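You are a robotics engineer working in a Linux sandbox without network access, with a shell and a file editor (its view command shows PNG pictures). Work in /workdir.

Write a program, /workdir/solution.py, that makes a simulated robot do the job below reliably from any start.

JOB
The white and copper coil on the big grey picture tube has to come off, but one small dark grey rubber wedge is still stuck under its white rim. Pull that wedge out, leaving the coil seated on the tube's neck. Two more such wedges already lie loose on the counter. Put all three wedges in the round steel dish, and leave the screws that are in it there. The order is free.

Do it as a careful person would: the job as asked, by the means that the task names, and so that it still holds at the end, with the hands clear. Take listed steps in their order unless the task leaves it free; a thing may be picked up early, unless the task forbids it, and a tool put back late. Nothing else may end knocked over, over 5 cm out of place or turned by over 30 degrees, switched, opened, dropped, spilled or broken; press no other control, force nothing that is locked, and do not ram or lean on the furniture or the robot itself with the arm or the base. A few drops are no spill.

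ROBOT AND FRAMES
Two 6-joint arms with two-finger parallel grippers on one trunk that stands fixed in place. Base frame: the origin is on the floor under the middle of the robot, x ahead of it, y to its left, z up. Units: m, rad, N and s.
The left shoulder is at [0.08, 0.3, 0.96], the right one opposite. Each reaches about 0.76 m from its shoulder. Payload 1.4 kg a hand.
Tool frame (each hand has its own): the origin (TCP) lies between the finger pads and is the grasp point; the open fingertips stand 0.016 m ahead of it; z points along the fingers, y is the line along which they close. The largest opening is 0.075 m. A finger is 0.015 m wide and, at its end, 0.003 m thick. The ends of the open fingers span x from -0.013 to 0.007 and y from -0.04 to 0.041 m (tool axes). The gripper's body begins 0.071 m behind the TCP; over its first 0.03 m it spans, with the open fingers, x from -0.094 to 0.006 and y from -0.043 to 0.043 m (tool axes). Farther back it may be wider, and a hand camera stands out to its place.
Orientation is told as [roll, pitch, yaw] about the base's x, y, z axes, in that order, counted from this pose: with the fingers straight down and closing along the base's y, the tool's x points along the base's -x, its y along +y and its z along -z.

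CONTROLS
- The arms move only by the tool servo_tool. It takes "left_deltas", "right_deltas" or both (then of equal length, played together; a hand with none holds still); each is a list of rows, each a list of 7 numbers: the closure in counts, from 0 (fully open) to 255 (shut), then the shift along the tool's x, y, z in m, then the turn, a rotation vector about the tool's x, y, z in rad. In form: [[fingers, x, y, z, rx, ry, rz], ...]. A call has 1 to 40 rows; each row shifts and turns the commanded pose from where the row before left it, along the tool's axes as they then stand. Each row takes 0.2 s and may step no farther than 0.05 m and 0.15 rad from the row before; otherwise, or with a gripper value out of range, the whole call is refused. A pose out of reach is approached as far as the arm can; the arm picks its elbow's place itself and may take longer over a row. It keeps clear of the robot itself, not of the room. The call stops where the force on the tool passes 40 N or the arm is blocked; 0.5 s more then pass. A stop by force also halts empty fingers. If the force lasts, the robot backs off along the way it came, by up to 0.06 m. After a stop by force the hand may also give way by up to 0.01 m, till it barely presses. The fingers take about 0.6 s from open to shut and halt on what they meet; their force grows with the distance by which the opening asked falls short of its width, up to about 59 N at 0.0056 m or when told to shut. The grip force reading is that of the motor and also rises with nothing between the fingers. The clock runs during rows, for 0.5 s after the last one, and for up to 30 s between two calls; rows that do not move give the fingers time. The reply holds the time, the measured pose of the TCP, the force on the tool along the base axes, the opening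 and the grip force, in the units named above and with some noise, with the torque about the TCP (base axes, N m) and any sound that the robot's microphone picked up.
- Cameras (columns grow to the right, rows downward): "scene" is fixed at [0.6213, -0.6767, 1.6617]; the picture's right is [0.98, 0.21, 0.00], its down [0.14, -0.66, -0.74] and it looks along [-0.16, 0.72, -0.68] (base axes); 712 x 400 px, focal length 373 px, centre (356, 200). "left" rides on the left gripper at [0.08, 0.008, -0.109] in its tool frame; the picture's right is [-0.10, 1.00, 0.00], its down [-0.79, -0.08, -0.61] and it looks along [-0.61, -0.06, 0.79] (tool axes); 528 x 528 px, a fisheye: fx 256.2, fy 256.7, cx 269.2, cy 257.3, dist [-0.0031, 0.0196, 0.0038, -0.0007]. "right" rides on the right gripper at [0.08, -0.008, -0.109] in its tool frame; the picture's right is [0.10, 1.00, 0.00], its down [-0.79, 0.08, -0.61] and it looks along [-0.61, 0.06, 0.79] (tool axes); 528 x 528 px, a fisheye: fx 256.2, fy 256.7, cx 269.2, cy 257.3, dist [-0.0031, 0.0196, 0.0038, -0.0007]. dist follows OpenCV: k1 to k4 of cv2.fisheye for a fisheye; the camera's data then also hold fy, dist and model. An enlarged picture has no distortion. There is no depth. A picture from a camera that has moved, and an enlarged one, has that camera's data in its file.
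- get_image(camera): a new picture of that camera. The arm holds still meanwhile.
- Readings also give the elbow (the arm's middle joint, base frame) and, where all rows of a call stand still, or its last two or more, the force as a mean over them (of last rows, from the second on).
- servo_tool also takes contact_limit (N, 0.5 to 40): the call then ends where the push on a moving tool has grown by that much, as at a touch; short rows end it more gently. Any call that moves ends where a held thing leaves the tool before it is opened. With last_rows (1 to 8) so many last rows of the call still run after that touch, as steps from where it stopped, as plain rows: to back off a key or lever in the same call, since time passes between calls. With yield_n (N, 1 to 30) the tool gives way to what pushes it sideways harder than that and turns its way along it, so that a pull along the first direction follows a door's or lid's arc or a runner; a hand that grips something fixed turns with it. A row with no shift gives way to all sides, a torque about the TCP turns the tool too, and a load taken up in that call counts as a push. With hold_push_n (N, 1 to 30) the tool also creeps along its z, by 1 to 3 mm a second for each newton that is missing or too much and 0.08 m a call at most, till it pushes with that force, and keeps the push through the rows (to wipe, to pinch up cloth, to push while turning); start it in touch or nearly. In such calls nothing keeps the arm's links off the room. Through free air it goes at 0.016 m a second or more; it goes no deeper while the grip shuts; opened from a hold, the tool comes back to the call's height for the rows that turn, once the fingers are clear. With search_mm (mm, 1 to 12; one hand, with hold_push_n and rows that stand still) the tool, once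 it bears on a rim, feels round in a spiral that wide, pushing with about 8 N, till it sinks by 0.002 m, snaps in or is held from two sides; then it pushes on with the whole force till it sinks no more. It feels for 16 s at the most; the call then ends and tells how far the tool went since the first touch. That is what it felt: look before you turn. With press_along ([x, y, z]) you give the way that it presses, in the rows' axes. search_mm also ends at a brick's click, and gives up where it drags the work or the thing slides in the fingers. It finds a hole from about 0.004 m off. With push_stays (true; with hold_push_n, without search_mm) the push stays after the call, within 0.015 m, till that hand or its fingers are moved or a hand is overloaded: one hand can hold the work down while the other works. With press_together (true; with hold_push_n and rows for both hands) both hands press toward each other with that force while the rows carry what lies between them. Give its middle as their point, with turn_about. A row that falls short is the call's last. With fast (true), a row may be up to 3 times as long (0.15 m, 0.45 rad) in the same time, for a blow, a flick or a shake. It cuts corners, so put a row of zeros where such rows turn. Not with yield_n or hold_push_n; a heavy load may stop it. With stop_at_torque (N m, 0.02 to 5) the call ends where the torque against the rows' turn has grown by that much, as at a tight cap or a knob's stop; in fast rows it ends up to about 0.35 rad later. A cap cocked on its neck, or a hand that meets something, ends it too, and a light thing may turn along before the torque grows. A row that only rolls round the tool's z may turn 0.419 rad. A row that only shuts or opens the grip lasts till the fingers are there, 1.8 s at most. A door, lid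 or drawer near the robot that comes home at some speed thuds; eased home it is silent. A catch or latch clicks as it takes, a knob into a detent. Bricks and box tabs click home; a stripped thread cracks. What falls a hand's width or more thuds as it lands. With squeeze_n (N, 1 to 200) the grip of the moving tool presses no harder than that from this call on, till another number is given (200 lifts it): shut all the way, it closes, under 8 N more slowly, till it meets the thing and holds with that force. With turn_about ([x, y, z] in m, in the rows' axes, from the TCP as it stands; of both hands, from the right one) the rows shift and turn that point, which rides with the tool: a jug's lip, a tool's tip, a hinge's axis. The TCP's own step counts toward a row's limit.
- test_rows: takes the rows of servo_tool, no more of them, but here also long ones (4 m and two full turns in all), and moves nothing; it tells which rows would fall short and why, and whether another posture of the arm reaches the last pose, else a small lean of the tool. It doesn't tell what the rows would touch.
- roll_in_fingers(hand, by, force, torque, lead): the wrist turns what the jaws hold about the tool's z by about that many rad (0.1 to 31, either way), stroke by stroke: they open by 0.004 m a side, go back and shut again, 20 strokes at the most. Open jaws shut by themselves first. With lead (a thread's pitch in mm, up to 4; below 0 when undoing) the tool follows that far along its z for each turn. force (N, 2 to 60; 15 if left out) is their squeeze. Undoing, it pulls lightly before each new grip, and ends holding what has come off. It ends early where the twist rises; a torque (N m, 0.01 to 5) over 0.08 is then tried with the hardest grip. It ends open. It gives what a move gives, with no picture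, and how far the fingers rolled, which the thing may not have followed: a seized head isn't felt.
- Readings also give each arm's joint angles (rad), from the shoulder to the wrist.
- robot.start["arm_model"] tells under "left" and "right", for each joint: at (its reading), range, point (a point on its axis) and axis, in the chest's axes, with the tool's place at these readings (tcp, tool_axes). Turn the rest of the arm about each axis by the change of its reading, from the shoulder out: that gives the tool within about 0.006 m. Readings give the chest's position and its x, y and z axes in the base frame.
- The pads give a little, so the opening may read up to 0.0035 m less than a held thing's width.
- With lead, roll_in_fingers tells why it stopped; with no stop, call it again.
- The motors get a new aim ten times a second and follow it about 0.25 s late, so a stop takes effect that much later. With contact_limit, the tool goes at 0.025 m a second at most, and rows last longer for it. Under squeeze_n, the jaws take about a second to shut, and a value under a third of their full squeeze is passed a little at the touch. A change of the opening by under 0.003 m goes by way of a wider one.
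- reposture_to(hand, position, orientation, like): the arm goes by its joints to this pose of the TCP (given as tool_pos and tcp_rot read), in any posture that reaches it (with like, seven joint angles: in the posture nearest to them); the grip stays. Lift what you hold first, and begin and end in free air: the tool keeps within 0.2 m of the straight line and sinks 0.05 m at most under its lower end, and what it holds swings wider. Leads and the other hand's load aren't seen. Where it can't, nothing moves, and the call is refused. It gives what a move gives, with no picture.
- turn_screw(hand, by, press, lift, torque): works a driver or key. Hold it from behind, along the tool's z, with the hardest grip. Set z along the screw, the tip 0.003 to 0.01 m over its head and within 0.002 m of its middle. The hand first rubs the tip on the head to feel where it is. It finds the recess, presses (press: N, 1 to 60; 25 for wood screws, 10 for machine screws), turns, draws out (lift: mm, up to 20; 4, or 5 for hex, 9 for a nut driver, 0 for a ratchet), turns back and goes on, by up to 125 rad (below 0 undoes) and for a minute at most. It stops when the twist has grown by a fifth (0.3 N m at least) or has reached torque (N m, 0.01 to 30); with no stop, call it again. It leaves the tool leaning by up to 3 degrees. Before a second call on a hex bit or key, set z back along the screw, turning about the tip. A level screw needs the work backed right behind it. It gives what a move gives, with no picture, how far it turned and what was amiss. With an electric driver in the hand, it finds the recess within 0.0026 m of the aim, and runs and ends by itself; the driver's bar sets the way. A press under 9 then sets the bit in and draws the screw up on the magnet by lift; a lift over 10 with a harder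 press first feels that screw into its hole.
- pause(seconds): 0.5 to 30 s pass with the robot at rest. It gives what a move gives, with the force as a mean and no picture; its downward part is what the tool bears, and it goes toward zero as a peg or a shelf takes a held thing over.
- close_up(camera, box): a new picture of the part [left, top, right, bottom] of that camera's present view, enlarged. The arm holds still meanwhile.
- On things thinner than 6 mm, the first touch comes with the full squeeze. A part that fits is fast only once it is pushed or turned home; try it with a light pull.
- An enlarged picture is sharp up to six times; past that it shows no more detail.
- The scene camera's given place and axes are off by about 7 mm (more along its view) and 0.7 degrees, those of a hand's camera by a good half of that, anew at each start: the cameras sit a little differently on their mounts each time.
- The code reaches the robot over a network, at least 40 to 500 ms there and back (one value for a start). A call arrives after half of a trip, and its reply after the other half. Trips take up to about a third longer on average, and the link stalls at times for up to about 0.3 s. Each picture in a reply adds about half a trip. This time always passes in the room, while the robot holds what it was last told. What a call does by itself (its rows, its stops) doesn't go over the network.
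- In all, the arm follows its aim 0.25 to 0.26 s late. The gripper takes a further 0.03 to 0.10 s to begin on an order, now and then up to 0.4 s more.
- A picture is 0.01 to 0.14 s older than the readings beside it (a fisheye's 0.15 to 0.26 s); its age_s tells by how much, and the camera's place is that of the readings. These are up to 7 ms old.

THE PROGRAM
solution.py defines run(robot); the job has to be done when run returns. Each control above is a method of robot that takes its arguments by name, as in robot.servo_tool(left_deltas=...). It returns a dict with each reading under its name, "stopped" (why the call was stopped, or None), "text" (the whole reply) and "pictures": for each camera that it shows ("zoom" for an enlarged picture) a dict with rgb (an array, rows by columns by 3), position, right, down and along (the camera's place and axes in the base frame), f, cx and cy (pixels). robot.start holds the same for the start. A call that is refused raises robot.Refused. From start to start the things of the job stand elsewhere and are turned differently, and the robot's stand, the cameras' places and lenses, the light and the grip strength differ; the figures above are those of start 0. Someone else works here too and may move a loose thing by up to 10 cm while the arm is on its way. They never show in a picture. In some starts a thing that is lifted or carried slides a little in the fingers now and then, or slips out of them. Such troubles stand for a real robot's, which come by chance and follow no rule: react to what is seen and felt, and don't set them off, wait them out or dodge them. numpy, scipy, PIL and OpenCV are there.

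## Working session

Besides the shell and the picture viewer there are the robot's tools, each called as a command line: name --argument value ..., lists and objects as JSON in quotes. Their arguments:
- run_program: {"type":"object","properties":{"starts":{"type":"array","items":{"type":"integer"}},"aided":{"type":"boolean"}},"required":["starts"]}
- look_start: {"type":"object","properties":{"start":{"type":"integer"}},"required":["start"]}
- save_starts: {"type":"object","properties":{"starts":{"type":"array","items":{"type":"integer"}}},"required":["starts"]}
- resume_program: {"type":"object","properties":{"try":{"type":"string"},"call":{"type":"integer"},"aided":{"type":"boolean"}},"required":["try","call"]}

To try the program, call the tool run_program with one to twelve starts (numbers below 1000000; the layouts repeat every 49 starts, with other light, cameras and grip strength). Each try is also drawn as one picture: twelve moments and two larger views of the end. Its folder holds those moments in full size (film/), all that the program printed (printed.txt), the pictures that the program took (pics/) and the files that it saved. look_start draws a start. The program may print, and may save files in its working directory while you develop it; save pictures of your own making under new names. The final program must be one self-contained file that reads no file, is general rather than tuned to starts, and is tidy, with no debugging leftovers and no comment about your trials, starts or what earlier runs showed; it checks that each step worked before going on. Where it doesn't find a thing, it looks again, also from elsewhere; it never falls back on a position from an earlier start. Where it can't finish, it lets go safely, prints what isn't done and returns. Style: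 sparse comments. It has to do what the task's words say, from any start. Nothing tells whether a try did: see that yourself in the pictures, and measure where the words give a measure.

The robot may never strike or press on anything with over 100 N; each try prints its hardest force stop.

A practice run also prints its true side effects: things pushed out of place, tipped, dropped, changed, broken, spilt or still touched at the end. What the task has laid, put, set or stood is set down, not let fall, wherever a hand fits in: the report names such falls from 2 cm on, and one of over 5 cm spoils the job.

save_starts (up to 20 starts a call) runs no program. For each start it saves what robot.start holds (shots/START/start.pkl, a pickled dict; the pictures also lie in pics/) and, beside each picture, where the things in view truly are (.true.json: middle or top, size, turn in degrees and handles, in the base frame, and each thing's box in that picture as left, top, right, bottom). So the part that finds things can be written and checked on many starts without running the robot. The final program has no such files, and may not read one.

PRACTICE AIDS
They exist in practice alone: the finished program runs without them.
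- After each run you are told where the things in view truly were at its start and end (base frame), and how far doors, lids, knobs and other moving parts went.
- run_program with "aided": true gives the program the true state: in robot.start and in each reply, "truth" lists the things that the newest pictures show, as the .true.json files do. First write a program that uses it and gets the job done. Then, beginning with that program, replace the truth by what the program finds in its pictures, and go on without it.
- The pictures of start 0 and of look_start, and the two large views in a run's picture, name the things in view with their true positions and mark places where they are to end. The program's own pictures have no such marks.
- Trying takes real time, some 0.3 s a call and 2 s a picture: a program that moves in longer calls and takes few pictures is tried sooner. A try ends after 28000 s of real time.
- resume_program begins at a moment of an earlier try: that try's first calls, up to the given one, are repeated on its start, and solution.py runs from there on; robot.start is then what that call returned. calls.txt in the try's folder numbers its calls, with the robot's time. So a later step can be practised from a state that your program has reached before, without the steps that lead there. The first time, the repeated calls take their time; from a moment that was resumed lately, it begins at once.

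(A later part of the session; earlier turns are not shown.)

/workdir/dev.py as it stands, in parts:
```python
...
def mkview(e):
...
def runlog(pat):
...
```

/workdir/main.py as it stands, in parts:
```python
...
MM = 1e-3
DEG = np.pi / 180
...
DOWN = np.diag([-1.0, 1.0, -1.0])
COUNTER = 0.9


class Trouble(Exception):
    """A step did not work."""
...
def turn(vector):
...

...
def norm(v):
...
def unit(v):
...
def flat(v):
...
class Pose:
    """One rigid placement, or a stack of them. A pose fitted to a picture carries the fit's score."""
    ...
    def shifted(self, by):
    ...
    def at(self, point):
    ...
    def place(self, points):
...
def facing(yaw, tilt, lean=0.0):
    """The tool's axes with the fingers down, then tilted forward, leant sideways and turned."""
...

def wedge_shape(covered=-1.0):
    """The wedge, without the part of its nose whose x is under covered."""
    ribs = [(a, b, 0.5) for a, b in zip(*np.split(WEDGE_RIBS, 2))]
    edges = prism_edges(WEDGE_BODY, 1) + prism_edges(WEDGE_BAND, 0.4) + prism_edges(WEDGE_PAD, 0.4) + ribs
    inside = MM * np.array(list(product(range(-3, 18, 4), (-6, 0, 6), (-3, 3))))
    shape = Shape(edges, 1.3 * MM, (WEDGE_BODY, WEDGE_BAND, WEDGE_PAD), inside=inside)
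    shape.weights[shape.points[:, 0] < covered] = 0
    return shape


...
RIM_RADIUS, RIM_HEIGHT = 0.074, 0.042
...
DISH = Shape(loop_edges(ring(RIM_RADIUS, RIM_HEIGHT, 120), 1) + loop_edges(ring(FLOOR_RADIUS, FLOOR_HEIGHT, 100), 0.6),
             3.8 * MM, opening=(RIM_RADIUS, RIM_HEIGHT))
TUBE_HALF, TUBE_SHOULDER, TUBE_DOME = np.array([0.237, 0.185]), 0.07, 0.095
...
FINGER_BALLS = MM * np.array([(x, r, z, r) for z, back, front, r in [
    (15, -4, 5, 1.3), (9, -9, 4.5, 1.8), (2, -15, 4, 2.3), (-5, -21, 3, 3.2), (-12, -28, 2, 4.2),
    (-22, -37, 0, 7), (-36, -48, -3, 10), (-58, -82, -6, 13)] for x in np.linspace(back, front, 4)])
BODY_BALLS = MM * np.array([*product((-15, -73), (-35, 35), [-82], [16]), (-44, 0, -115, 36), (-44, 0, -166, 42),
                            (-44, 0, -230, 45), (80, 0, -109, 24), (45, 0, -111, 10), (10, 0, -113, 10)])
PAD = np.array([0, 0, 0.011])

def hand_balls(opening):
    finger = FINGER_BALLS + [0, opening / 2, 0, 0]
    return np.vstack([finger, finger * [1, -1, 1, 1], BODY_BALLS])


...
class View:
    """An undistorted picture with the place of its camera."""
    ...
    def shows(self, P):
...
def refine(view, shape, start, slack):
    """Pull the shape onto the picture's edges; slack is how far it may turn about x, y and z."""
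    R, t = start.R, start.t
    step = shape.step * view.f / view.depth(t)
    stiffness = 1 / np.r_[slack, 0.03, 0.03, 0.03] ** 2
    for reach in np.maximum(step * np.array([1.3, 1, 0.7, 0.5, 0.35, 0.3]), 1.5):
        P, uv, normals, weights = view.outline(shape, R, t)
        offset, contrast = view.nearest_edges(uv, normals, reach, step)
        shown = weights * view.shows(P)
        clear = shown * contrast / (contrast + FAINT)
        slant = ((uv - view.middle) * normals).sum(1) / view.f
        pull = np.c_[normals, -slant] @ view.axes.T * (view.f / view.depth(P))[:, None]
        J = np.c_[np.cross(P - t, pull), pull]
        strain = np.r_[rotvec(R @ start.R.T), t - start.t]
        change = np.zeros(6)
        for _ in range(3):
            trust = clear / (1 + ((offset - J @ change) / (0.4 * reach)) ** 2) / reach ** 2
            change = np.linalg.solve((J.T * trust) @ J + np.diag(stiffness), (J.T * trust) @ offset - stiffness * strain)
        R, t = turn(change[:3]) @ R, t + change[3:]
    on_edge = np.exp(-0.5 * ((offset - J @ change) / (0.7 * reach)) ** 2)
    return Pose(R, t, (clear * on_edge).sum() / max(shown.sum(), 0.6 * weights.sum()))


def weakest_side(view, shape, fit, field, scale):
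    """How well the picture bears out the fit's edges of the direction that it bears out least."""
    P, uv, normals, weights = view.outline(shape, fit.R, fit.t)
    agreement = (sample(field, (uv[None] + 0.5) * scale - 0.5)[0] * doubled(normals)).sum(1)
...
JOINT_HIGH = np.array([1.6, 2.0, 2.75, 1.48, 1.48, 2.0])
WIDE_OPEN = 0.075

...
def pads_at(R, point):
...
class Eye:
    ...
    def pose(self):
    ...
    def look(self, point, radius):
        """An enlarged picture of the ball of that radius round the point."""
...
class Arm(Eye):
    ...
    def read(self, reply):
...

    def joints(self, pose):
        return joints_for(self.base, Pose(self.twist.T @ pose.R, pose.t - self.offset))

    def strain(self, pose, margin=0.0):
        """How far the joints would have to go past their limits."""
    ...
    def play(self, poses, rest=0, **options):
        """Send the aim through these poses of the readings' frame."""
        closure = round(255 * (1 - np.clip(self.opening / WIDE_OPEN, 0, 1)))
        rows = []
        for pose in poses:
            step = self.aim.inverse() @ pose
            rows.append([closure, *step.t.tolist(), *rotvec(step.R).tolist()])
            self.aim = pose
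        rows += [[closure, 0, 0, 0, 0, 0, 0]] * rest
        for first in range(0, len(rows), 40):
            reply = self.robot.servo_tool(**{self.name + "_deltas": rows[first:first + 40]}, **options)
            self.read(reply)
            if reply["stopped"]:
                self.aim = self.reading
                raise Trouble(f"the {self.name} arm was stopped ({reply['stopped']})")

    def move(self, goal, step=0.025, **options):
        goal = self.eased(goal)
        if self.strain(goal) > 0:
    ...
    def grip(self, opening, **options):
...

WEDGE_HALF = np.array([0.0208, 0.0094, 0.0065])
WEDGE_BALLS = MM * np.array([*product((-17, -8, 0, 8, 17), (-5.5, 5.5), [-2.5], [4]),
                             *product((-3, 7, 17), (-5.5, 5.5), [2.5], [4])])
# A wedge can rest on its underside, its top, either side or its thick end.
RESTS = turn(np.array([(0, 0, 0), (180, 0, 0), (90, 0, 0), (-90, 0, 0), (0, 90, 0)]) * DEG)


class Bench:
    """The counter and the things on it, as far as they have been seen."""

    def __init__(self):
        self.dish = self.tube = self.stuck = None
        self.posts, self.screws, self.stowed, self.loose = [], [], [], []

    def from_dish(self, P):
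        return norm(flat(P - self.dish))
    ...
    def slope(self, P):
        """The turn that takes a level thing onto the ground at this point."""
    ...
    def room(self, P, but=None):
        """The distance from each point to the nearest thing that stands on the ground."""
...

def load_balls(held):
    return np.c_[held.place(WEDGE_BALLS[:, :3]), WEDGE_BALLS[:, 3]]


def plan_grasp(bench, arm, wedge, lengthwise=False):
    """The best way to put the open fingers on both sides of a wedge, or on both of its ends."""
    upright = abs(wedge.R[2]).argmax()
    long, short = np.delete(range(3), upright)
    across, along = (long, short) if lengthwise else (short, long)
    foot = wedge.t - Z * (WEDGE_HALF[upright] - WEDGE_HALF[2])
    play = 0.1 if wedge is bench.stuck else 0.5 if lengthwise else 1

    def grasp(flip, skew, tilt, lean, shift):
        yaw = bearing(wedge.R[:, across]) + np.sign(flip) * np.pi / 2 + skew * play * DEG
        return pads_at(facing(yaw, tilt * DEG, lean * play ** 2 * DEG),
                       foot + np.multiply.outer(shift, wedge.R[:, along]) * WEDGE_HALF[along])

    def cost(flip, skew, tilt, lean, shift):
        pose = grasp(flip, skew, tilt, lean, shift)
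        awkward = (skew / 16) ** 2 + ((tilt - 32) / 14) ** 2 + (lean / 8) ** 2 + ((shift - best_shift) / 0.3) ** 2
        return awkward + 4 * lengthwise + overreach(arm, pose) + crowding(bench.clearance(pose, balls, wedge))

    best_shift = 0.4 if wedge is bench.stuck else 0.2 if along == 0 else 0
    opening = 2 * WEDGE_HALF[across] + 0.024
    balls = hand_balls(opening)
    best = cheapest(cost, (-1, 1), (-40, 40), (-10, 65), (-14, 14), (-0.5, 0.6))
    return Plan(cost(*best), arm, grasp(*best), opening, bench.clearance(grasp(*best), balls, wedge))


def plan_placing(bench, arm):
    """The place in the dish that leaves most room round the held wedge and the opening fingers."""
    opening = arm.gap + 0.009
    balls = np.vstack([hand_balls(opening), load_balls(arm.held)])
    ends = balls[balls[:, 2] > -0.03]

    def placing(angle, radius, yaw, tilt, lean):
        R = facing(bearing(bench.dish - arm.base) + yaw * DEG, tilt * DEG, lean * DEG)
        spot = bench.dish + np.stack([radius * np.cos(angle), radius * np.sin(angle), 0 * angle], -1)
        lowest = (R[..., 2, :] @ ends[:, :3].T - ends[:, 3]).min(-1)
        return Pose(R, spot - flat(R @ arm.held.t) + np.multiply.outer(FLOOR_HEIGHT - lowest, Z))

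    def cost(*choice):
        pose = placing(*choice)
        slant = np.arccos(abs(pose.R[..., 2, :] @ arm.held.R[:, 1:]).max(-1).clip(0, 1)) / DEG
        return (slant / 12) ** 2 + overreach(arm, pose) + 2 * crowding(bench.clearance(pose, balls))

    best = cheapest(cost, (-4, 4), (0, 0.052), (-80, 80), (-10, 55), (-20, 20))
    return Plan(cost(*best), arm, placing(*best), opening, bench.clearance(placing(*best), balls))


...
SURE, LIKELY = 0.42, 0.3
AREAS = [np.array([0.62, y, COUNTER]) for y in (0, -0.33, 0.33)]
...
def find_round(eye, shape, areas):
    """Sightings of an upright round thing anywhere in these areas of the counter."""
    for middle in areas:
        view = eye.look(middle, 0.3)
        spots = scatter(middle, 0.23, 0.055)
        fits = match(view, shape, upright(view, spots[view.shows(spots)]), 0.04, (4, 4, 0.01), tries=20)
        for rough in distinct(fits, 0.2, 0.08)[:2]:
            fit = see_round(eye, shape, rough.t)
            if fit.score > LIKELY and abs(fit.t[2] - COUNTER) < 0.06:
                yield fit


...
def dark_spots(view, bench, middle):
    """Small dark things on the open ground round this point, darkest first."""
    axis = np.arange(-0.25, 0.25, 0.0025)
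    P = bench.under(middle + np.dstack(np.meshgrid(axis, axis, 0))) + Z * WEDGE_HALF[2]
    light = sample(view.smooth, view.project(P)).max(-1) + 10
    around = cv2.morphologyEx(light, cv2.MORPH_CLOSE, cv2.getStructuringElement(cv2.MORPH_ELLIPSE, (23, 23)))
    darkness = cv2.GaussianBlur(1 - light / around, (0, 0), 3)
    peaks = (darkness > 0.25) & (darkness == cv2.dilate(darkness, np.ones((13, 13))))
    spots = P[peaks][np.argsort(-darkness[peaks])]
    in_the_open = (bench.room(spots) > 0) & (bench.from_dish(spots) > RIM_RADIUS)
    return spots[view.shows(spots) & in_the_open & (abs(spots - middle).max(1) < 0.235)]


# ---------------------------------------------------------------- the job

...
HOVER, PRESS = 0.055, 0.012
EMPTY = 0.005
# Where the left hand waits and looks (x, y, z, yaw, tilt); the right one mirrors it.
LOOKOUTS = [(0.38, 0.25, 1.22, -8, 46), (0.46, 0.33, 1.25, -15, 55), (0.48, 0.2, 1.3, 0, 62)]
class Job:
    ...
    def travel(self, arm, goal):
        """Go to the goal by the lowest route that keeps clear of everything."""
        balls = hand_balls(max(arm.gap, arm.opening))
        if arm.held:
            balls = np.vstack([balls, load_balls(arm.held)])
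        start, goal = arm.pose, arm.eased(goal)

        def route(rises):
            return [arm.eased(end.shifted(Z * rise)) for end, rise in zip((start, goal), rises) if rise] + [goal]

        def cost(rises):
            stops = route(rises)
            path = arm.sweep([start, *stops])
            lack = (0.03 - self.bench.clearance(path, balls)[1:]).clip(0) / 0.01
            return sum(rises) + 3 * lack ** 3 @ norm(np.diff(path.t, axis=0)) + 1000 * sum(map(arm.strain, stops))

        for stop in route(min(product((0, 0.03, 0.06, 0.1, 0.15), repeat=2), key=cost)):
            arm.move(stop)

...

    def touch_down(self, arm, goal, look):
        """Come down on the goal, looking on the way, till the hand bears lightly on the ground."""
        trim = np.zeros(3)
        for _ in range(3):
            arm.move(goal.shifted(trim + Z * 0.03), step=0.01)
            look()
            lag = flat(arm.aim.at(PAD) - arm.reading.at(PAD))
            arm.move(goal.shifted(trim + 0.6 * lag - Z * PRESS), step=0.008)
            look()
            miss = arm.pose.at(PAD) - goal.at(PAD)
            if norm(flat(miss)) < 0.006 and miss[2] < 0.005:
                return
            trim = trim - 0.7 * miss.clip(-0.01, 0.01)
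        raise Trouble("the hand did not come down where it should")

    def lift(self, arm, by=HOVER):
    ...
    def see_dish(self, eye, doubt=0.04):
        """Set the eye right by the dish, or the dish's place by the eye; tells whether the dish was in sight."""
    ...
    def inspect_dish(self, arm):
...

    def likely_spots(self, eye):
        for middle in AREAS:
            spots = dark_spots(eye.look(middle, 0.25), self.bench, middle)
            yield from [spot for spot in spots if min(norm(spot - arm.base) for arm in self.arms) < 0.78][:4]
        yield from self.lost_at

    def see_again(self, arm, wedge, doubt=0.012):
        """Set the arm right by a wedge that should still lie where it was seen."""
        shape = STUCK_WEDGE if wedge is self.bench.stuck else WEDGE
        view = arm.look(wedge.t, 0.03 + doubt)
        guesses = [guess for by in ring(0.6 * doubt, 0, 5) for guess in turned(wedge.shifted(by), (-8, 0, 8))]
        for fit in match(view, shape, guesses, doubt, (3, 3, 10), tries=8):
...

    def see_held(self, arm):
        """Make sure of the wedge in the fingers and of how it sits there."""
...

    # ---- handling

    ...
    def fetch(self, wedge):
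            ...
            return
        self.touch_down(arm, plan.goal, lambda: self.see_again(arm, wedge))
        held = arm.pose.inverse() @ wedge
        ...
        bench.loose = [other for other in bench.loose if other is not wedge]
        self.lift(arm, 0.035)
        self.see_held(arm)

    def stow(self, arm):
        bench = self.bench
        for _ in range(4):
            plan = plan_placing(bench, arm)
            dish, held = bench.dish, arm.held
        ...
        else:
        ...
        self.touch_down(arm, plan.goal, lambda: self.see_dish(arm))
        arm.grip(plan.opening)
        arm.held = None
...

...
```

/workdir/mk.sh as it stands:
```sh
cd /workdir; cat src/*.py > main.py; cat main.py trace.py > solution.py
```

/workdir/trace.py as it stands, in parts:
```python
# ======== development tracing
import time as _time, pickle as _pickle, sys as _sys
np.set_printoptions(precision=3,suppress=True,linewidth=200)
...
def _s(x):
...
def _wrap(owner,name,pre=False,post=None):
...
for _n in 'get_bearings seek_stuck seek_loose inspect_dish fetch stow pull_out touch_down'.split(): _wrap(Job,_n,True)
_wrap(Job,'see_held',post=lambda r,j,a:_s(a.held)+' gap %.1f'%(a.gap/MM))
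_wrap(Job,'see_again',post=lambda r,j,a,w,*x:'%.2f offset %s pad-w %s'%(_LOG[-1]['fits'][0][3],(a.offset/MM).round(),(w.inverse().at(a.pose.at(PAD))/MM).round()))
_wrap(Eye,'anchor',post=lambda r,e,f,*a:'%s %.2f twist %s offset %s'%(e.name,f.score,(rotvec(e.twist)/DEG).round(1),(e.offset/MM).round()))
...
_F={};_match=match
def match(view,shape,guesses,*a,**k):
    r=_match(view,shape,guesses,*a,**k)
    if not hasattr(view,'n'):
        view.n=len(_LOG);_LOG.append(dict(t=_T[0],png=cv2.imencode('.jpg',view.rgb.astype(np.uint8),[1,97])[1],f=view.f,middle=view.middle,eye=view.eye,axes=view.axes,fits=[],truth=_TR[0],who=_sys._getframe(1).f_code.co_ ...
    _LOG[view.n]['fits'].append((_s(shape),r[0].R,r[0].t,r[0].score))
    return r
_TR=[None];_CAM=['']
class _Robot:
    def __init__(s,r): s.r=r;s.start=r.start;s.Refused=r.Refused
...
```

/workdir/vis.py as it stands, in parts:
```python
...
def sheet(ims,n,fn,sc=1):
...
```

View /workdir/v/a.png

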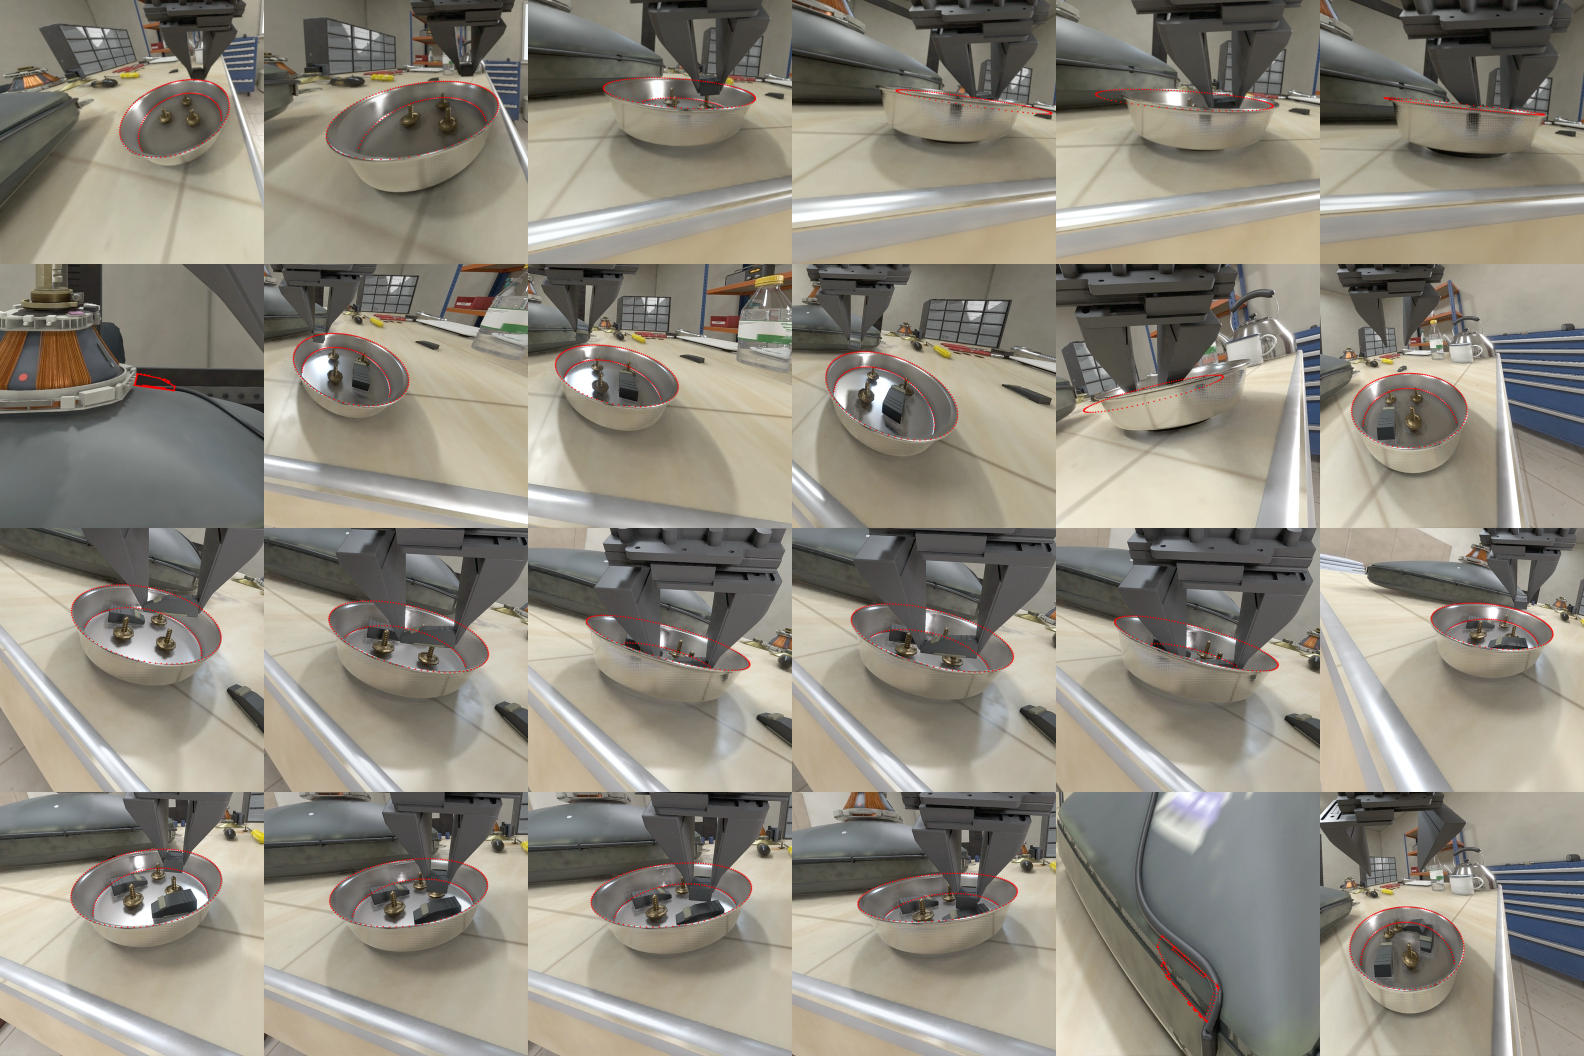

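```bash
cd /workdir && python - <<'E'
def sub(f,*pairs):
    s=open(f).read()
    for a,b in zip(pairs[::2],pairs[1::2]):
        assert a in s,(f,a);s=s.replace(a,b)
    open(f,'w').write(s)
open('ed.py','w').write('''def sub(f,*pairs):
    import glob
    f,=glob.glob('/workdir/src/'+f+'*') if len(f)==1 else [f]
    s=open(f).read()
    for a,b in zip(pairs[::2],pairs[1::2]):
        if isinstance(a,tuple):
            i=s.index(a[0]);j=s.index(a[1],i+1) if a[1] else len(s);s=s[:i]+b+s[j:]
        else:
            assert a in s,(f,a);s=s.replace(a,b)
    open(f,'w').write(s)
''')
from ed import sub
sub('b',("\n\ndef hand_balls",None),"\n","(-44, 0, -230, 45), (80, 0, -109, 24), ","(-44, 0, -230, 45), ")
sub('d',"    def joints(self, pose):",'''    def balls(self, opening):
        """The hand, its camera and what it holds."""
        finger = FINGER_BALLS + [0, opening / 2, 0, 0]
        load = [np.c_[self.held.place(WEDGE_BALLS[:, :3]), WEDGE_BALLS[:, 3]]] if self.held else []
        return np.vstack([finger, finger * [1, -1, 1, 1], BODY_BALLS, [0.08, 0.008 * self.side, -0.109, 0.024], *load])

    def joints(self, pose):''')
sub('e',("WEDGE_HALF =","class Bench"),"")
sub('b',"\n\ndef wedge_shape",'''WEDGE_HALF = np.array([0.0208, 0.0094, 0.0065])
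WEDGE_BALLS = MM * np.array([*product((-17, -8, 0, 8, 17), (-5.5, 5.5), [-2.5], [4]),
                             *product((-3, 7, 17), (-5.5, 5.5), [2.5], [4])])
# It can rest on its underside, its top, either side or its thick end.
RESTS = turn(np.array([(0, 0, 0), (180, 0, 0), (90, 0, 0), (-90, 0, 0), (0, 90, 0)]) * DEG)


def wedge_shape''')
sub('f',("def load_balls","def plan_grasp"),"","np.vstack([hand_balls(opening), load_balls(arm.held)])","arm.balls(opening)","hand_balls(","arm.balls(",
'''        return pads_at(facing(yaw, tilt * DEG, lean * play ** 2 * DEG),
                       foot + np.multiply.outer(shift, wedge.R[:, along]) * WEDGE_HALF[along])''',
'''        R = facing(yaw, tilt * DEG, lean * play ** 2 * DEG)
        rise = abs(R[..., 1] @ wedge.R[:, upright]) * opening / 2
        return pads_at(R, foot + outer(shift * WEDGE_HALF[along], wedge.R[:, along]) + outer(rise, Z))''',"np.multiply.outer","outer")
sub('a',"COUNTER = 0.9\n","COUNTER = 0.9\nouter = np.multiply.outer\n")
sub('g',"np.multiply.outer","outer","if fit.score > LIKELY and abs(fit.t[2]","if fit.score > 0.36 and abs(fit.t[2]",
("    in_the_open =",None),'''    in_the_open = (bench.room(spots) > 0) & (bench.from_dish(spots) > RIM_RADIUS)
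    spots = spots[view.shows(spots) & in_the_open & (abs(spots - middle).max(1) < 0.235)]
    return [spot for spot in spots if unit(view.eye - spot) @ bench.slope(spot) @ Z > 0.3]

''')
sub('h',("        balls = hand_balls","        start, goal"),"        balls = arm.balls(max(arm.gap, arm.opening))\n",
("    def see_held","    # ---- handling"),'''    def see_dish_again(self, arm):
        dish = self.bench.dish
        if arm.pose.at(arm.mount.t)[2] > COUNTER + RIM_HEIGHT + 0.025:
            fit = match(arm.look(dish + Z * 0.03, 0.1), DISH, [Pose(LEVEL, dish)], 0.01, (1, 1, 0.01), (0.96, 1, 1.04))[0]
            if fit.score > LIKELY and norm(fit.t - dish) < 0.015:
                arm.offset = arm.offset + dish - fit.t

''',
"        self.lift(arm, 0.035)\n        self.see_held(arm)\n","        self.lift(arm, 0.035)\n",
("        for _ in range(4):\n            plan = plan_placing","        arm.grip(plan.opening)"),'''        for _ in range(3):
            dish, plan = bench.dish, plan_placing(bench, arm)
            self.travel(arm, plan.goal.shifted(Z * HOVER))
            if not self.see_dish(arm) or bench.dish is not dish:
                self.inspect_dish(arm)
            elif arm.strain(plan.goal, 0.05) == 0:
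                break
        else:
            raise Trouble("the wedge could not be brought over the dish")
        self.touch_down(arm, plan.goal, lambda: self.see_dish_again(arm), 0.012)
''',
"def touch_down(self, arm, goal, look):","def touch_down(self, arm, goal, look, tolerance):","if norm(flat(miss)) < 0.006 and miss[2] < 0.005:","if max(norm(flat(miss)) - 0.002, miss[2]) < tolerance:",
"lambda: self.see_again(arm, wedge))","lambda: self.see_again(arm, wedge), 0.004)",
("    def likely_spots","    def see_again"),'''    def likely_spots(self, eye):
        on_tube = []
        for middle in AREAS:
            spots = dark_spots(eye.look(middle, 0.25), self.bench, middle)
            spots = [spot for spot in spots if min(norm(spot - arm.base) for arm in self.arms) < 0.78]
            on_tube += [spot for spot in spots if spot[2] > COUNTER + TUBE_SHOULDER][:2]
            yield from [spot for spot in spots if spot[2] < COUNTER + TUBE_SHOULDER][:3 + self.setbacks]
        if self.setbacks:
            yield from [*on_tube, *self.lost_at]

''')
sub('d','''                raise Trouble(f"the {self.name} arm was stopped ({reply['stopped']})")
''','''                raise Trouble(f"the {self.name} arm was stopped ({reply['stopped']})")
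            if self.held and self.gap < EMPTY:
                raise Trouble("the wedge is not in the fingers")
''',"WIDE_OPEN = 0.075","WIDE_OPEN, EMPTY = 0.075, 0.005")
sub('h',"EMPTY = 0.005\n","")
sub('trace.py',("_wrap(Job,'see_held'","_wrap(Job,'see_again'"),"_wrap(Job,'see_dish_again',post=lambda r,j,a:'%.2f offset %s'%(_LOG[-1]['fits'][0][3],(a.offset/MM).round()))\n",
("def match(view","_TR=[None]"),'''def match(view,shape,guesses,*a,**k):
    r=_match(view,shape,guesses,*a,**k);_LOG[view.n]['fits'].append((_s(shape),r[0].R,r[0].t,r[0].score));_LOG[view.n]['who']=_sys._getframe(1).f_code.co_name
    return r
_vi=View.__init__
def _init(view,*a):
    _vi(view,*a);view.n=len(_LOG);_LOG.append(dict(t=_T[0],png=cv2.imencode('.jpg',view.rgb.astype(np.uint8),[1,97])[1],f=view.f,middle=view.middle,eye=view.eye,axes=view.axes,fits=[],truth=_TR[0],who=[n for n in (_sys._getframe(i).f_code.co_name for i in(2,3)) if n[0]!='<'][0],cam=_CAM[0]))
View.__init__=_init
''',"'cpu',","'pics',len(_LOG),'cpu',","import time as _time,","import warnings;warnings.simplefilter('ignore',UserWarning)\nimport time as _time,")
E
sh mk.sh; python -c "import solution"
```

```text
(no output)
```

run_program --starts '[0,22,2,5]'

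```text
start 0: the program ran to its end; ended at 259 s after 119 calls; force stops 0; side effects: none; picture: runs/017_start0/film.png
truly, at the start (base frame, m): rubber wedge middle [0.651, 0.219, 1.05], turned -167.0 degrees; steel parts dish middle [0.52, -0.06, 0.921], turned -90.0 degrees; rubber wedge middle [0.638, -0.104, 0.907], turned 99.0 degrees; rubber wedge middle [0.654, -0.309, 0.906], turned -162.0 degrees; enamel mug middle [0.52, -0.455, 0.94], turned -180.0 degrees; tube screw middle [0.52, -0.086, 0.925], turned -90.0 degrees; tube screw middle [0.497, -0.047, 0.925], turned -10.0 degrees; tube screw middle [0.543, -0.047, 0.925], turned -50.0 degrees; water bottle middle [0.64, -0.455, 1.006], turned -90.0 degrees; stove kettle middle [0.545, -0.605, 1.012], turned 180.0 degrees; kettle lid middle [0.528, -0.605, 1.037], turned 180.0 degrees; lid middle [0.64, -0.455, 1.11], turned -90.0 degrees; picture tube middle [0.766, 0.25, 1.066], turned -60.0 degrees
truly, at the end (base frame, m): rubber wedge middle [0.496, -0.094, 0.921], turned 124.0 degrees; steel parts dish middle [0.52, -0.06, 0.921], turned -90.0 degrees; rubber wedge middle [0.524, -0.015, 0.921], turned 6.0 degrees; rubber wedge middle [0.558, -0.076, 0.92], turned -127.0 degrees; lid middle [0.64, -0.455, 1.11], turned -90.0 degrees; tube screw middle [0.52, -0.086, 0.925], turned -90.0 degrees; tube screw middle [0.498, -0.047, 0.925], turned -10.0 degrees; deflection yoke middle [0.74, 0.24, 1.11], turned -60.0 degrees; enamel mug middle [0.52, -0.455, 0.94], turned -180.0 degrees; tube screw middle [0.543, -0.047, 0.925], turned -50.0 degrees; water bottle middle [0.64, -0.455, 1.006], turned -90.0 degrees; kettle lid middle [0.528, -0.605, 1.037], turned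 180.0 degrees; picture tube middle [0.766, 0.25, 1.066], turned -60.0 degrees
truly, parts that move: yoke clamp screw turns from 0 (shut) to 1080 (open) degrees: 0 at the start, 0 to 0 on the way, 0 at the end
All three wedges are in the dish.
t 258.4 pics 65 cpu 45

start 22: the program ran to its end; ended at 291 s after 139 calls; force stops 0; side effects: none; picture: runs/017_start22/film.png
truly, at the start (base frame, m): rubber wedge middle [0.701, 0.169, 1.05], turned -167.0 degrees; steel parts dish middle [0.57, -0.11, 0.921], turned -90.0 degrees; rubber wedge middle [0.735, -0.268, 0.907], turned -86.0 degrees; rubber wedge middle [0.578, -0.226, 0.906], turned -114.0 degrees; tube screw middle [0.57, -0.136, 0.925], turned -90.0 degrees; tube screw middle [0.547, -0.097, 0.925], turned -10.0 degrees; enamel mug middle [0.57, -0.505, 0.94], turned -180.0 degrees; tube screw middle [0.593, -0.097, 0.925], turned -50.0 degrees; water bottle middle [0.69, -0.505, 1.006], turned -90.0 degrees; stove kettle middle [0.595, -0.655, 1.012], turned 180.0 degrees; picture tube middle [0.816, 0.2, 1.066], turned -60.0 degrees; kettle lid middle [0.578, -0.655, 1.037], turned 180.0 degrees; lid middle [0.69, -0.505, 1.11], turned -90.0 degrees
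truly, at the end (base frame, m): rubber wedge middle [0.551, -0.14, 0.921], turned 89.0 degrees; steel parts dish middle [0.57, -0.11, 0.921], turned -90.0 degrees; rubber wedge middle [0.602, -0.136, 0.921], turned -132.0 degrees; rubber wedge middle [0.58, -0.067, 0.922], turned -165.0 degrees; tube screw middle [0.571, -0.136, 0.925], turned -89.0 degrees; tube screw middle [0.548, -0.097, 0.925], turned -10.0 degrees; tube screw middle [0.593, -0.097, 0.925], turned -50.0 degrees; lid middle [0.69, -0.505, 1.11], turned -90.0 degrees; enamel mug middle [0.57, -0.505, 0.94], turned -180.0 degrees; yoke clamp screw middle [0.795, 0.165, 1.159], turned to 0.0 degrees (shut 0.0, open 1080.0); deflection yoke middle [0.79, 0.19, 1.11], turned -60.0 degrees
truly, parts that move: yoke clamp screw turns from 0 (shut) to 1080 (open) degrees: 0 at the start, 0 to 0 on the way, 0 at the end
All three wedges are in the dish.
t 291.0 pics 77 cpu 56

start 2: the program ran to its end; ended at 279 s after 149 calls; force stops 0; side effects: none; picture: runs/017_start2/film.png
truly, at the start (base frame, m): rubber wedge middle [0.601, 0.219, 1.05], turned -167.0 degrees; steel parts dish middle [0.47, -0.06, 0.921], turned -90.0 degrees; rubber wedge middle [0.563, -0.247, 0.907], turned 171.0 degrees; rubber wedge middle [0.639, -0.201, 0.906], turned 118.0 degrees; enamel mug middle [0.47, -0.455, 0.94], turned -180.0 degrees; tube screw middle [0.47, -0.086, 0.925], turned -90.0 degrees; tube screw middle [0.447, -0.047, 0.925], turned -10.0 degrees; tube screw middle [0.493, -0.047, 0.925], turned -50.0 degrees; water bottle middle [0.59, -0.455, 1.006], turned -90.0 degrees; stove kettle middle [0.495, -0.605, 1.012], turned 180.0 degrees; kettle lid middle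 [0.478, -0.605, 1.037], turned 180.0 degrees; picture tube middle [0.716, 0.25, 1.066], turned -60.0 degrees; lid middle [0.59, -0.455, 1.11], turned -90.0 degrees; deflection yoke middle [0.69, 0.24, 1.11], turned -60.0 degrees; degaussing lead middle [0.729, 0.301, 1.006]
truly, at the end (base frame, m): rubber wedge middle [0.441, -0.088, 0.921], turned 117.0 degrees; steel parts dish middle [0.47, -0.06, 0.921], turned -90.0 degrees; rubber wedge middle [0.476, -0.017, 0.921], turned -167.0 degrees; rubber wedge middle [0.509, -0.085, 0.92], turned 60.0 degrees; lid middle [0.59, -0.455, 1.11], turned -90.0 degrees; deflection yoke middle [0.69, 0.24, 1.11], turned -60.0 degrees; water bottle middle [0.59, -0.455, 1.006], turned -90.0 degrees; enamel mug middle [0.47, -0.455, 0.94], turned -180.0 degrees; kettle lid middle [0.478, -0.605, 1.037], turned 180.0 degrees; degaussing lead middle [0.729, 0.301, 1.006]; picture tube middle [0.716, 0.25, 1.066], turned -60.0 degrees; stove kettle middle [0.495, -0.605, 1.012], turned 180.0 degrees; tube screw middle [0.47, -0.086, 0.925], turned -90.0 degrees; tube screw middle [0.448, -0.047, 0.925], turned -10.0 degrees; tube screw middle [0.492, -0.047, 0.925], turned -50.0 degrees
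truly, parts that move: yoke clamp screw turns from 0 (shut) to 1080 (open) degrees: 0 at the start, 0 to 0 on the way, 0 at the end
Setback: the wedge is no longer where it was seen.
All three wedges are in the dish.
t 278.6 pics 91 cpu 59

start 5: the program ran to its end; ended at 287 s after 136 calls; force stops 0; side effects: none; picture: runs/017_start5/film.png
truly, at the start (base frame, m): rubber wedge middle [0.701, 0.269, 1.05], turned -167.0 degrees; steel parts dish middle [0.57, -0.01, 0.921], turned -90.0 degrees; rubber wedge middle [0.729, -0.192, 0.907], turned -53.0 degrees; rubber wedge middle [0.662, -0.252, 0.906], turned -84.0 degrees; enamel mug middle [0.57, -0.405, 0.94], turned -180.0 degrees; tube screw middle [0.57, -0.036, 0.925], turned -90.0 degrees; water bottle middle [0.69, -0.405, 1.006], turned -90.0 degrees; stove kettle middle [0.595, -0.555, 1.012], turned 180.0 degrees; tube screw middle [0.547, 0.003, 0.925], turned -10.0 degrees; kettle lid middle [0.578, -0.555, 1.037], turned 180.0 degrees; tube screw middle [0.593, 0.003, 0.925], turned -50.0 degrees; lid middle [0.69, -0.405, 1.11], turned -90.0 degrees; picture tube middle [0.816, 0.3, 1.066], turned -60.0 degrees; deflection yoke middle [0.79, 0.29, 1.11], turned -60.0 degrees
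truly, at the end (base frame, m): rubber wedge middle [0.546, -0.036, 0.921], turned 106.0 degrees; steel parts dish middle [0.57, -0.01, 0.921], turned -90.0 degrees; rubber wedge middle [0.611, -0.023, 0.921], turned -110.0 degrees; rubber wedge middle [0.583, 0.032, 0.92], turned -8.0 degrees; lid middle [0.69, -0.405, 1.11], turned -90.0 degrees; enamel mug middle [0.57, -0.405, 0.94], turned -180.0 degrees; tube screw middle [0.57, -0.036, 0.925], turned -90.0 degrees; kettle lid middle [0.578, -0.555, 1.037], turned 180.0 degrees; water bottle middle [0.69, -0.405, 1.006], turned -90.0 degrees; tube screw middle [0.548, 0.003, 0.925], turned -10.0 degrees; deflection yoke middle [0.79, 0.29, 1.11], turned -60.0 degrees; tube screw middle [0.593, 0.003, 0.925], turned -50.0 degrees
truly, parts that move: yoke clamp screw turns from 0 (shut) to 1080 (open) degrees: 0 at the start, 0 to 0 on the way, 0 at the end
All three wedges are in the dish.
t 287.3 pics 76 cpu 59
```

```bash
cd /workdir; cp main.py best1.py; grep -h "find_tube\|plan_\|TROUBLE\|TEXT\|fetch\|MUG\|BOTTLE" runs/017*/trace.txt | grep -v "left MUG\|left BOT" | cut -c1-170; cat > s8.py <<'E'
from dev import *
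ims=[]
for e in runlog('017*'):
    if e['who']=='find_tube':
        view=mkview(e);red, green, blue = np.moveaxis(view.smooth + 10, -1, 0)
        copper = ((red / green - 1.25) * 3).clip(0, 1) * (green > 1.15 * blue)
        glass = (red < 1.15 * blue) * ((170 - green) / 50).clip(0, 1)
        ims+=[view.rgb[::-1,::-1,::-1].astype(np.uint8),(np.dstack([glass,glass,copper])*255).astype(np.uint8)[::-1,::-1]]
sheet(ims,4,'v/a.png',.6)
E
python s8.py
```

```text
 51.6    find_tube -> <[0.731 0.236 0.9  ] [100.   0.   0.] 0.64>
 51.6    see_round right MUG -> <[ 0.531 -0.444  0.909] [149.   0.  -0.] 0.60>
 51.6    see_round right MUG -> <[ 0.74  -0.492  0.909] [156.  -2.   0.] 0.41>
 51.6    see_round right BOTTLE -> <[ 0.663 -0.457  0.897] [156.   4.  -0.] 0.48>
 51.6    see_round right BOTTLE -> <[ 0.663 -0.457  0.897] [156.   4.  -1.] 0.49>
 51.6  fetch  <[0.659 0.217 1.05 ] [-168.   19.   -2.] 0.52>
 51.6    plan_grasp left -> plan(left cost 2.8 pad [0.647 0.215 1.047] [12. 49.  0.] open 43 room 7.2 el 0.40 None)
 90.9    plan_placing left -> plan(left cost 2.6 pad [ 0.492 -0.082  0.922] [-55.  30.  -4.] open 27 room 6.5 el 0.47 None)
125.3  fetch  <[ 0.644 -0.1    0.907] [100.  -0.  -0.] 0.62>
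125.3    plan_grasp right -> plan(right cost 6.2 pad [ 0.644 -0.099  0.91 ] [ 74.  48. -10.] open 43 room 9.0 el 0.34 None)
125.3    plan_grasp right -> plan(right cost 12.7 pad [ 0.645 -0.1    0.908] [19. 38.  2.] open 66 room 0.2 el 0.32 None)
157.3    plan_placing right -> plan(right cost 1.8 pad [ 0.528 -0.017  0.926] [ 4. 38.  4.] open 26 room 8.0 el 0.96 None)
198.5  fetch  <[ 0.658 -0.306  0.906] [-161.    0.   -0.] 0.62>
198.5    plan_grasp right -> plan(right cost 0.0 pad [ 0.654 -0.307  0.907] [18. 35. -0.] open 43 room 19.7 el 0.43 None)
222.8    plan_placing right -> plan(right cost 1.6 pad [ 0.559 -0.077  0.924] [54. 28. -0.] open 26 room 8.1 el 0.44 None)
 45.5    find_tube -> <[0.686 0.237 0.9  ] [101.   0.   0.] 0.64>
 45.5    see_round right MUG -> <[ 0.684 -0.489  0.907] [154.  -1.  -3.] 0.42>
 45.5    see_round right MUG -> <[ 0.484 -0.443  0.907] [146.   0.  -0.] 0.57>
 45.5    see_round right BOTTLE -> <[ 0.612 -0.456  0.896] [154.   3.  -1.] 0.53>
 45.5    see_round right BOTTLE -> <[ 0.58  -0.056  0.916] [-146.    0.   -3.] 0.15>
 45.5  fetch  <[0.613 0.219 1.05 ] [-168.   19.   -2.] 0.53>
 45.5    plan_grasp left -> plan(left cost 1.8 pad [0.601 0.217 1.047] [13. 45.  0.] open 43 room 8.5 el 0.74 None)
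 72.7    plan_placing left -> plan(left cost 1.6 pad [ 0.443 -0.076  0.922] [-63.  22.  -1.] open 27 room 7.9 el 0.45 None)
106.7  fetch  <[ 0.57  -0.244  0.906] [172.  -0.  -0.] 0.66>
106.7    plan_grasp right -> plan(right cost 0.0 pad [ 0.566 -0.243  0.906] [-8. 32.  0.] open 43 room 37.9 el 1.15 None)
120.3      TROUBLE see_again the wedge is no longer where it was seen
136.4  fetch  <[ 0.489 -0.274  0.906] [175.   0.   0.] 0.51>
136.4    plan_grasp right -> plan(right cost 0.0 pad [ 0.485 -0.273  0.906] [-5. 32.  0.] open 43 room 37.9 el 1.62 None)
169.0    plan_placing right -> plan(right cost 1.8 pad [ 0.478 -0.017  0.921] [10. 31.  3.] open 27 room 7.5 el 1.14 None)
204.1  fetch  <[ 0.646 -0.198  0.907] [120.  -0.   0.] 0.65>
204.1    plan_grasp right -> plan(right cost 3.9 pad [ 0.644 -0.195  0.912] [-47.  29.  14.] open 43 room 10.6 el 0.35 None)
216.7    plan_grasp right -> plan(right cost 4.6 pad [ 0.644 -0.195  0.912] [-44.  29.  14.] open 43 room 10.0 el 0.34 None)
216.7    plan_grasp right -> plan(right cost 4.0 pad [ 0.646 -0.198  0.907] [30. 35. -0.] open 66 room 36.1 el 0.44 None)
236.2    plan_placing right -> plan(right cost 0.7 pad [ 0.513 -0.079  0.923] [-32.  33.  -4.] open 50 room 9.5 el 0.67 None)
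 50.0    find_tube -> <[0.772 0.194 0.9  ] [-81.   0.   0.] 0.64>
 50.0    see_round right MUG -> <[ 0.576 -0.484  0.909] [147.   0.  -0.] 0.57>
 50.0    see_round right MUG -> <[ 0.462 -0.163  0.941] [-152.   -5.    3.] 0.34>
 50.0    see_round right BOTTLE -> <[ 0.713 -0.5    0.898] [154.   4.  -0.] 0.48>
 50.0    see_round right BOTTLE -> <[ 0.769 -0.248  0.86 ] [-178.    0.    1.] 0.24>
 50.0  fetch  <[0.7   0.175 1.05 ] [-168.   19.   -1.] 0.51>
 50.0    plan_grasp left -> plan(left cost 6.7 pad [0.688 0.173 1.046] [12. 63.  0.] open 43 room 6.5 el 0.37 None)
 84.7    plan_placing left -> plan(left cost 4.5 pad [ 0.543 -0.11   0.924] [-93.  50.  11.] open 27 room 5.5 el 0.36 None)
 97.6    plan_placing left -> plan(left cost 6.0 pad [ 0.543 -0.115  0.924] [-85.  50.  11.] open 27 room 4.3 el 0.36 None)
127.8  fetch  <[ 0.737 -0.255  0.907] [-85.  -0.   0.] 0.62>
127.8    plan_grasp right -> plan(right cost 148.8 pad [ 0.738 -0.26   0.91 ] [-67.  44.   8.] open 43 room 11.2 el 0.00 None)
127.8    plan_grasp right -> plan(right cost 21.8 pad [ 0.734 -0.255  0.908] [ 4. 52. -2.] open 66 room -5.7 el 0.28 None)
127.8    plan_nudge right -> plan(right cost 1.7 pad [ 0.754 -0.253  0.906] [ 93.   5. -49.] open 0 room 19.4 el 0.43 [-0.055 -0.005  0.   ])
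173.8  fetch  <[ 0.688 -0.263  0.906] [-86.  -0.   0.] 0.63>
173.8    plan_grasp right -> plan(right cost 12.5 pad [ 0.688 -0.265  0.912] [ 54.  49. -14.] open 43 room 7.2 el 0.28 None)
173.8    plan_grasp right -> plan(right cost 4.7 pad [ 0.687 -0.263  0.906] [ 3. 43. -0.] open 66 room 14.7 el 0.41 None)
198.0    plan_placing right -> plan(right cost 1.0 pad [ 0.6   -0.127  0.924] [-41.  38.   6.] open 50 room 9.7 el 0.45 None)
234.4  fetch  <[ 0.576 -0.216  0.907] [-114.    0.    0.] 0.61>
234.4    plan_grasp right -> plan(right cost 0.0 pad [ 0.574 -0.22   0.907] [65. 32. -0.] open 43 room 18.1 el 0.44 None)
257.5    plan_placing right -> plan(right cost 2.4 pad [ 0.569 -0.06   0.921] [15. 32.  1.] open 27 room 6.6 el 0.50 None)
 50.0    find_tube -> <[0.769 0.284 0.9  ] [46.  0.  0.] 0.61>
 50.0    see_round right MUG -> <[ 0.577 -0.399  0.91 ] [159.  -0.  -0.] 0.66>
 50.0    see_round right MUG -> <[ 0.577 -0.399  0.91 ] [158.  -0.  -0.] 0.67>
 50.0    see_round right BOTTLE -> <[ 0.713 -0.408  0.897] [164.   3.  -0.] 0.44>
 50.0    see_round right BOTTLE -> <[ 0.588 -0.048  0.801] [-146.   -3.   -3.] 0.15>
 50.0  fetch  <[0.701 0.267 1.05 ] [-167.   19.   -2.] 0.54>
 50.0    plan_grasp left -> plan(left cost 6.3 pad [0.69  0.264 1.047] [14. 55.  0.] open 43 room 3.5 el 0.40 None)
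 81.7    plan_placing left -> plan(left cost 3.0 pad [ 0.541 -0.027  0.925] [-74.  35.   8.] open 27 room 6.5 el 0.43 None)
119.5  fetch  <[ 0.73  -0.192  0.906] [-52.   0.   0.] 0.56>
119.5    plan_grasp right -> plan(right cost 12.8 pad [ 0.73  -0.192  0.912] [-17.  49.  14.] open 43 room 4.3 el 0.28 None)
119.5    plan_grasp right -> plan(right cost 17.3 pad [ 0.729 -0.193  0.908] [25. 50. -3.] open 66 room -0.5 el 0.28 None)
119.5    plan_nudge right -> plan(right cost 1.6 pad [ 0.753 -0.186  0.906] [-67.  13.  48.] open 0 room 19.8 el 0.42 [-0.053 -0.013  0.   ])
165.8  fetch  <[ 0.659 -0.252  0.907] [-84.   0.  -0.] 0.57>
165.8    plan_grasp right -> plan(right cost 5.4 pad [ 0.659 -0.257  0.91 ] [-57.  45.  10.] open 43 room 11.7 el 0.37 None)
165.8    plan_grasp right -> plan(right cost 4.0 pad [ 0.659 -0.252  0.907] [ 6. 34. -0.] open 66 room 14.1 el 0.44 None)
191.6    plan_placing right -> plan(right cost 2.4 pad [0.575 0.029 0.927] [ 84.  39. -15.] open 50 room 9.2 el 0.39 None)
226.5  fetch  <[ 0.688 -0.207  0.907] [-59.   0.   0.] 0.56>
226.5    plan_grasp right -> plan(right cost 4.8 pad [ 0.69 -0.21  0.91] [-37.  46.  10.] open 43 room 11.1 el 0.35 None)
226.5    plan_grasp right -> plan(right cost 4.6 pad [ 0.688 -0.207  0.907] [30. 43. -0.] open 66 room 15.7 el 0.42 None)
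251.0    plan_placing right -> plan(right cost 2.5 pad [ 0.612 -0.025  0.926] [-18.  40.  13.] open 50 room 8.2 el 0.39 None)Traceback (most recent call last):
  File "/workdir/s8.py", line 9, in <module>
    sheet(ims,4,'v/a.png',.6)
    ~~~~~^^^^^^^^^^^^^^^^^^^^
  File "/workdir/vis.py", line 28, in sheet
    H=max(i.shape[0] for i in ims);W=max(i.shape[1] for i in ims)
ValueError: max() iterable argument is empty
```

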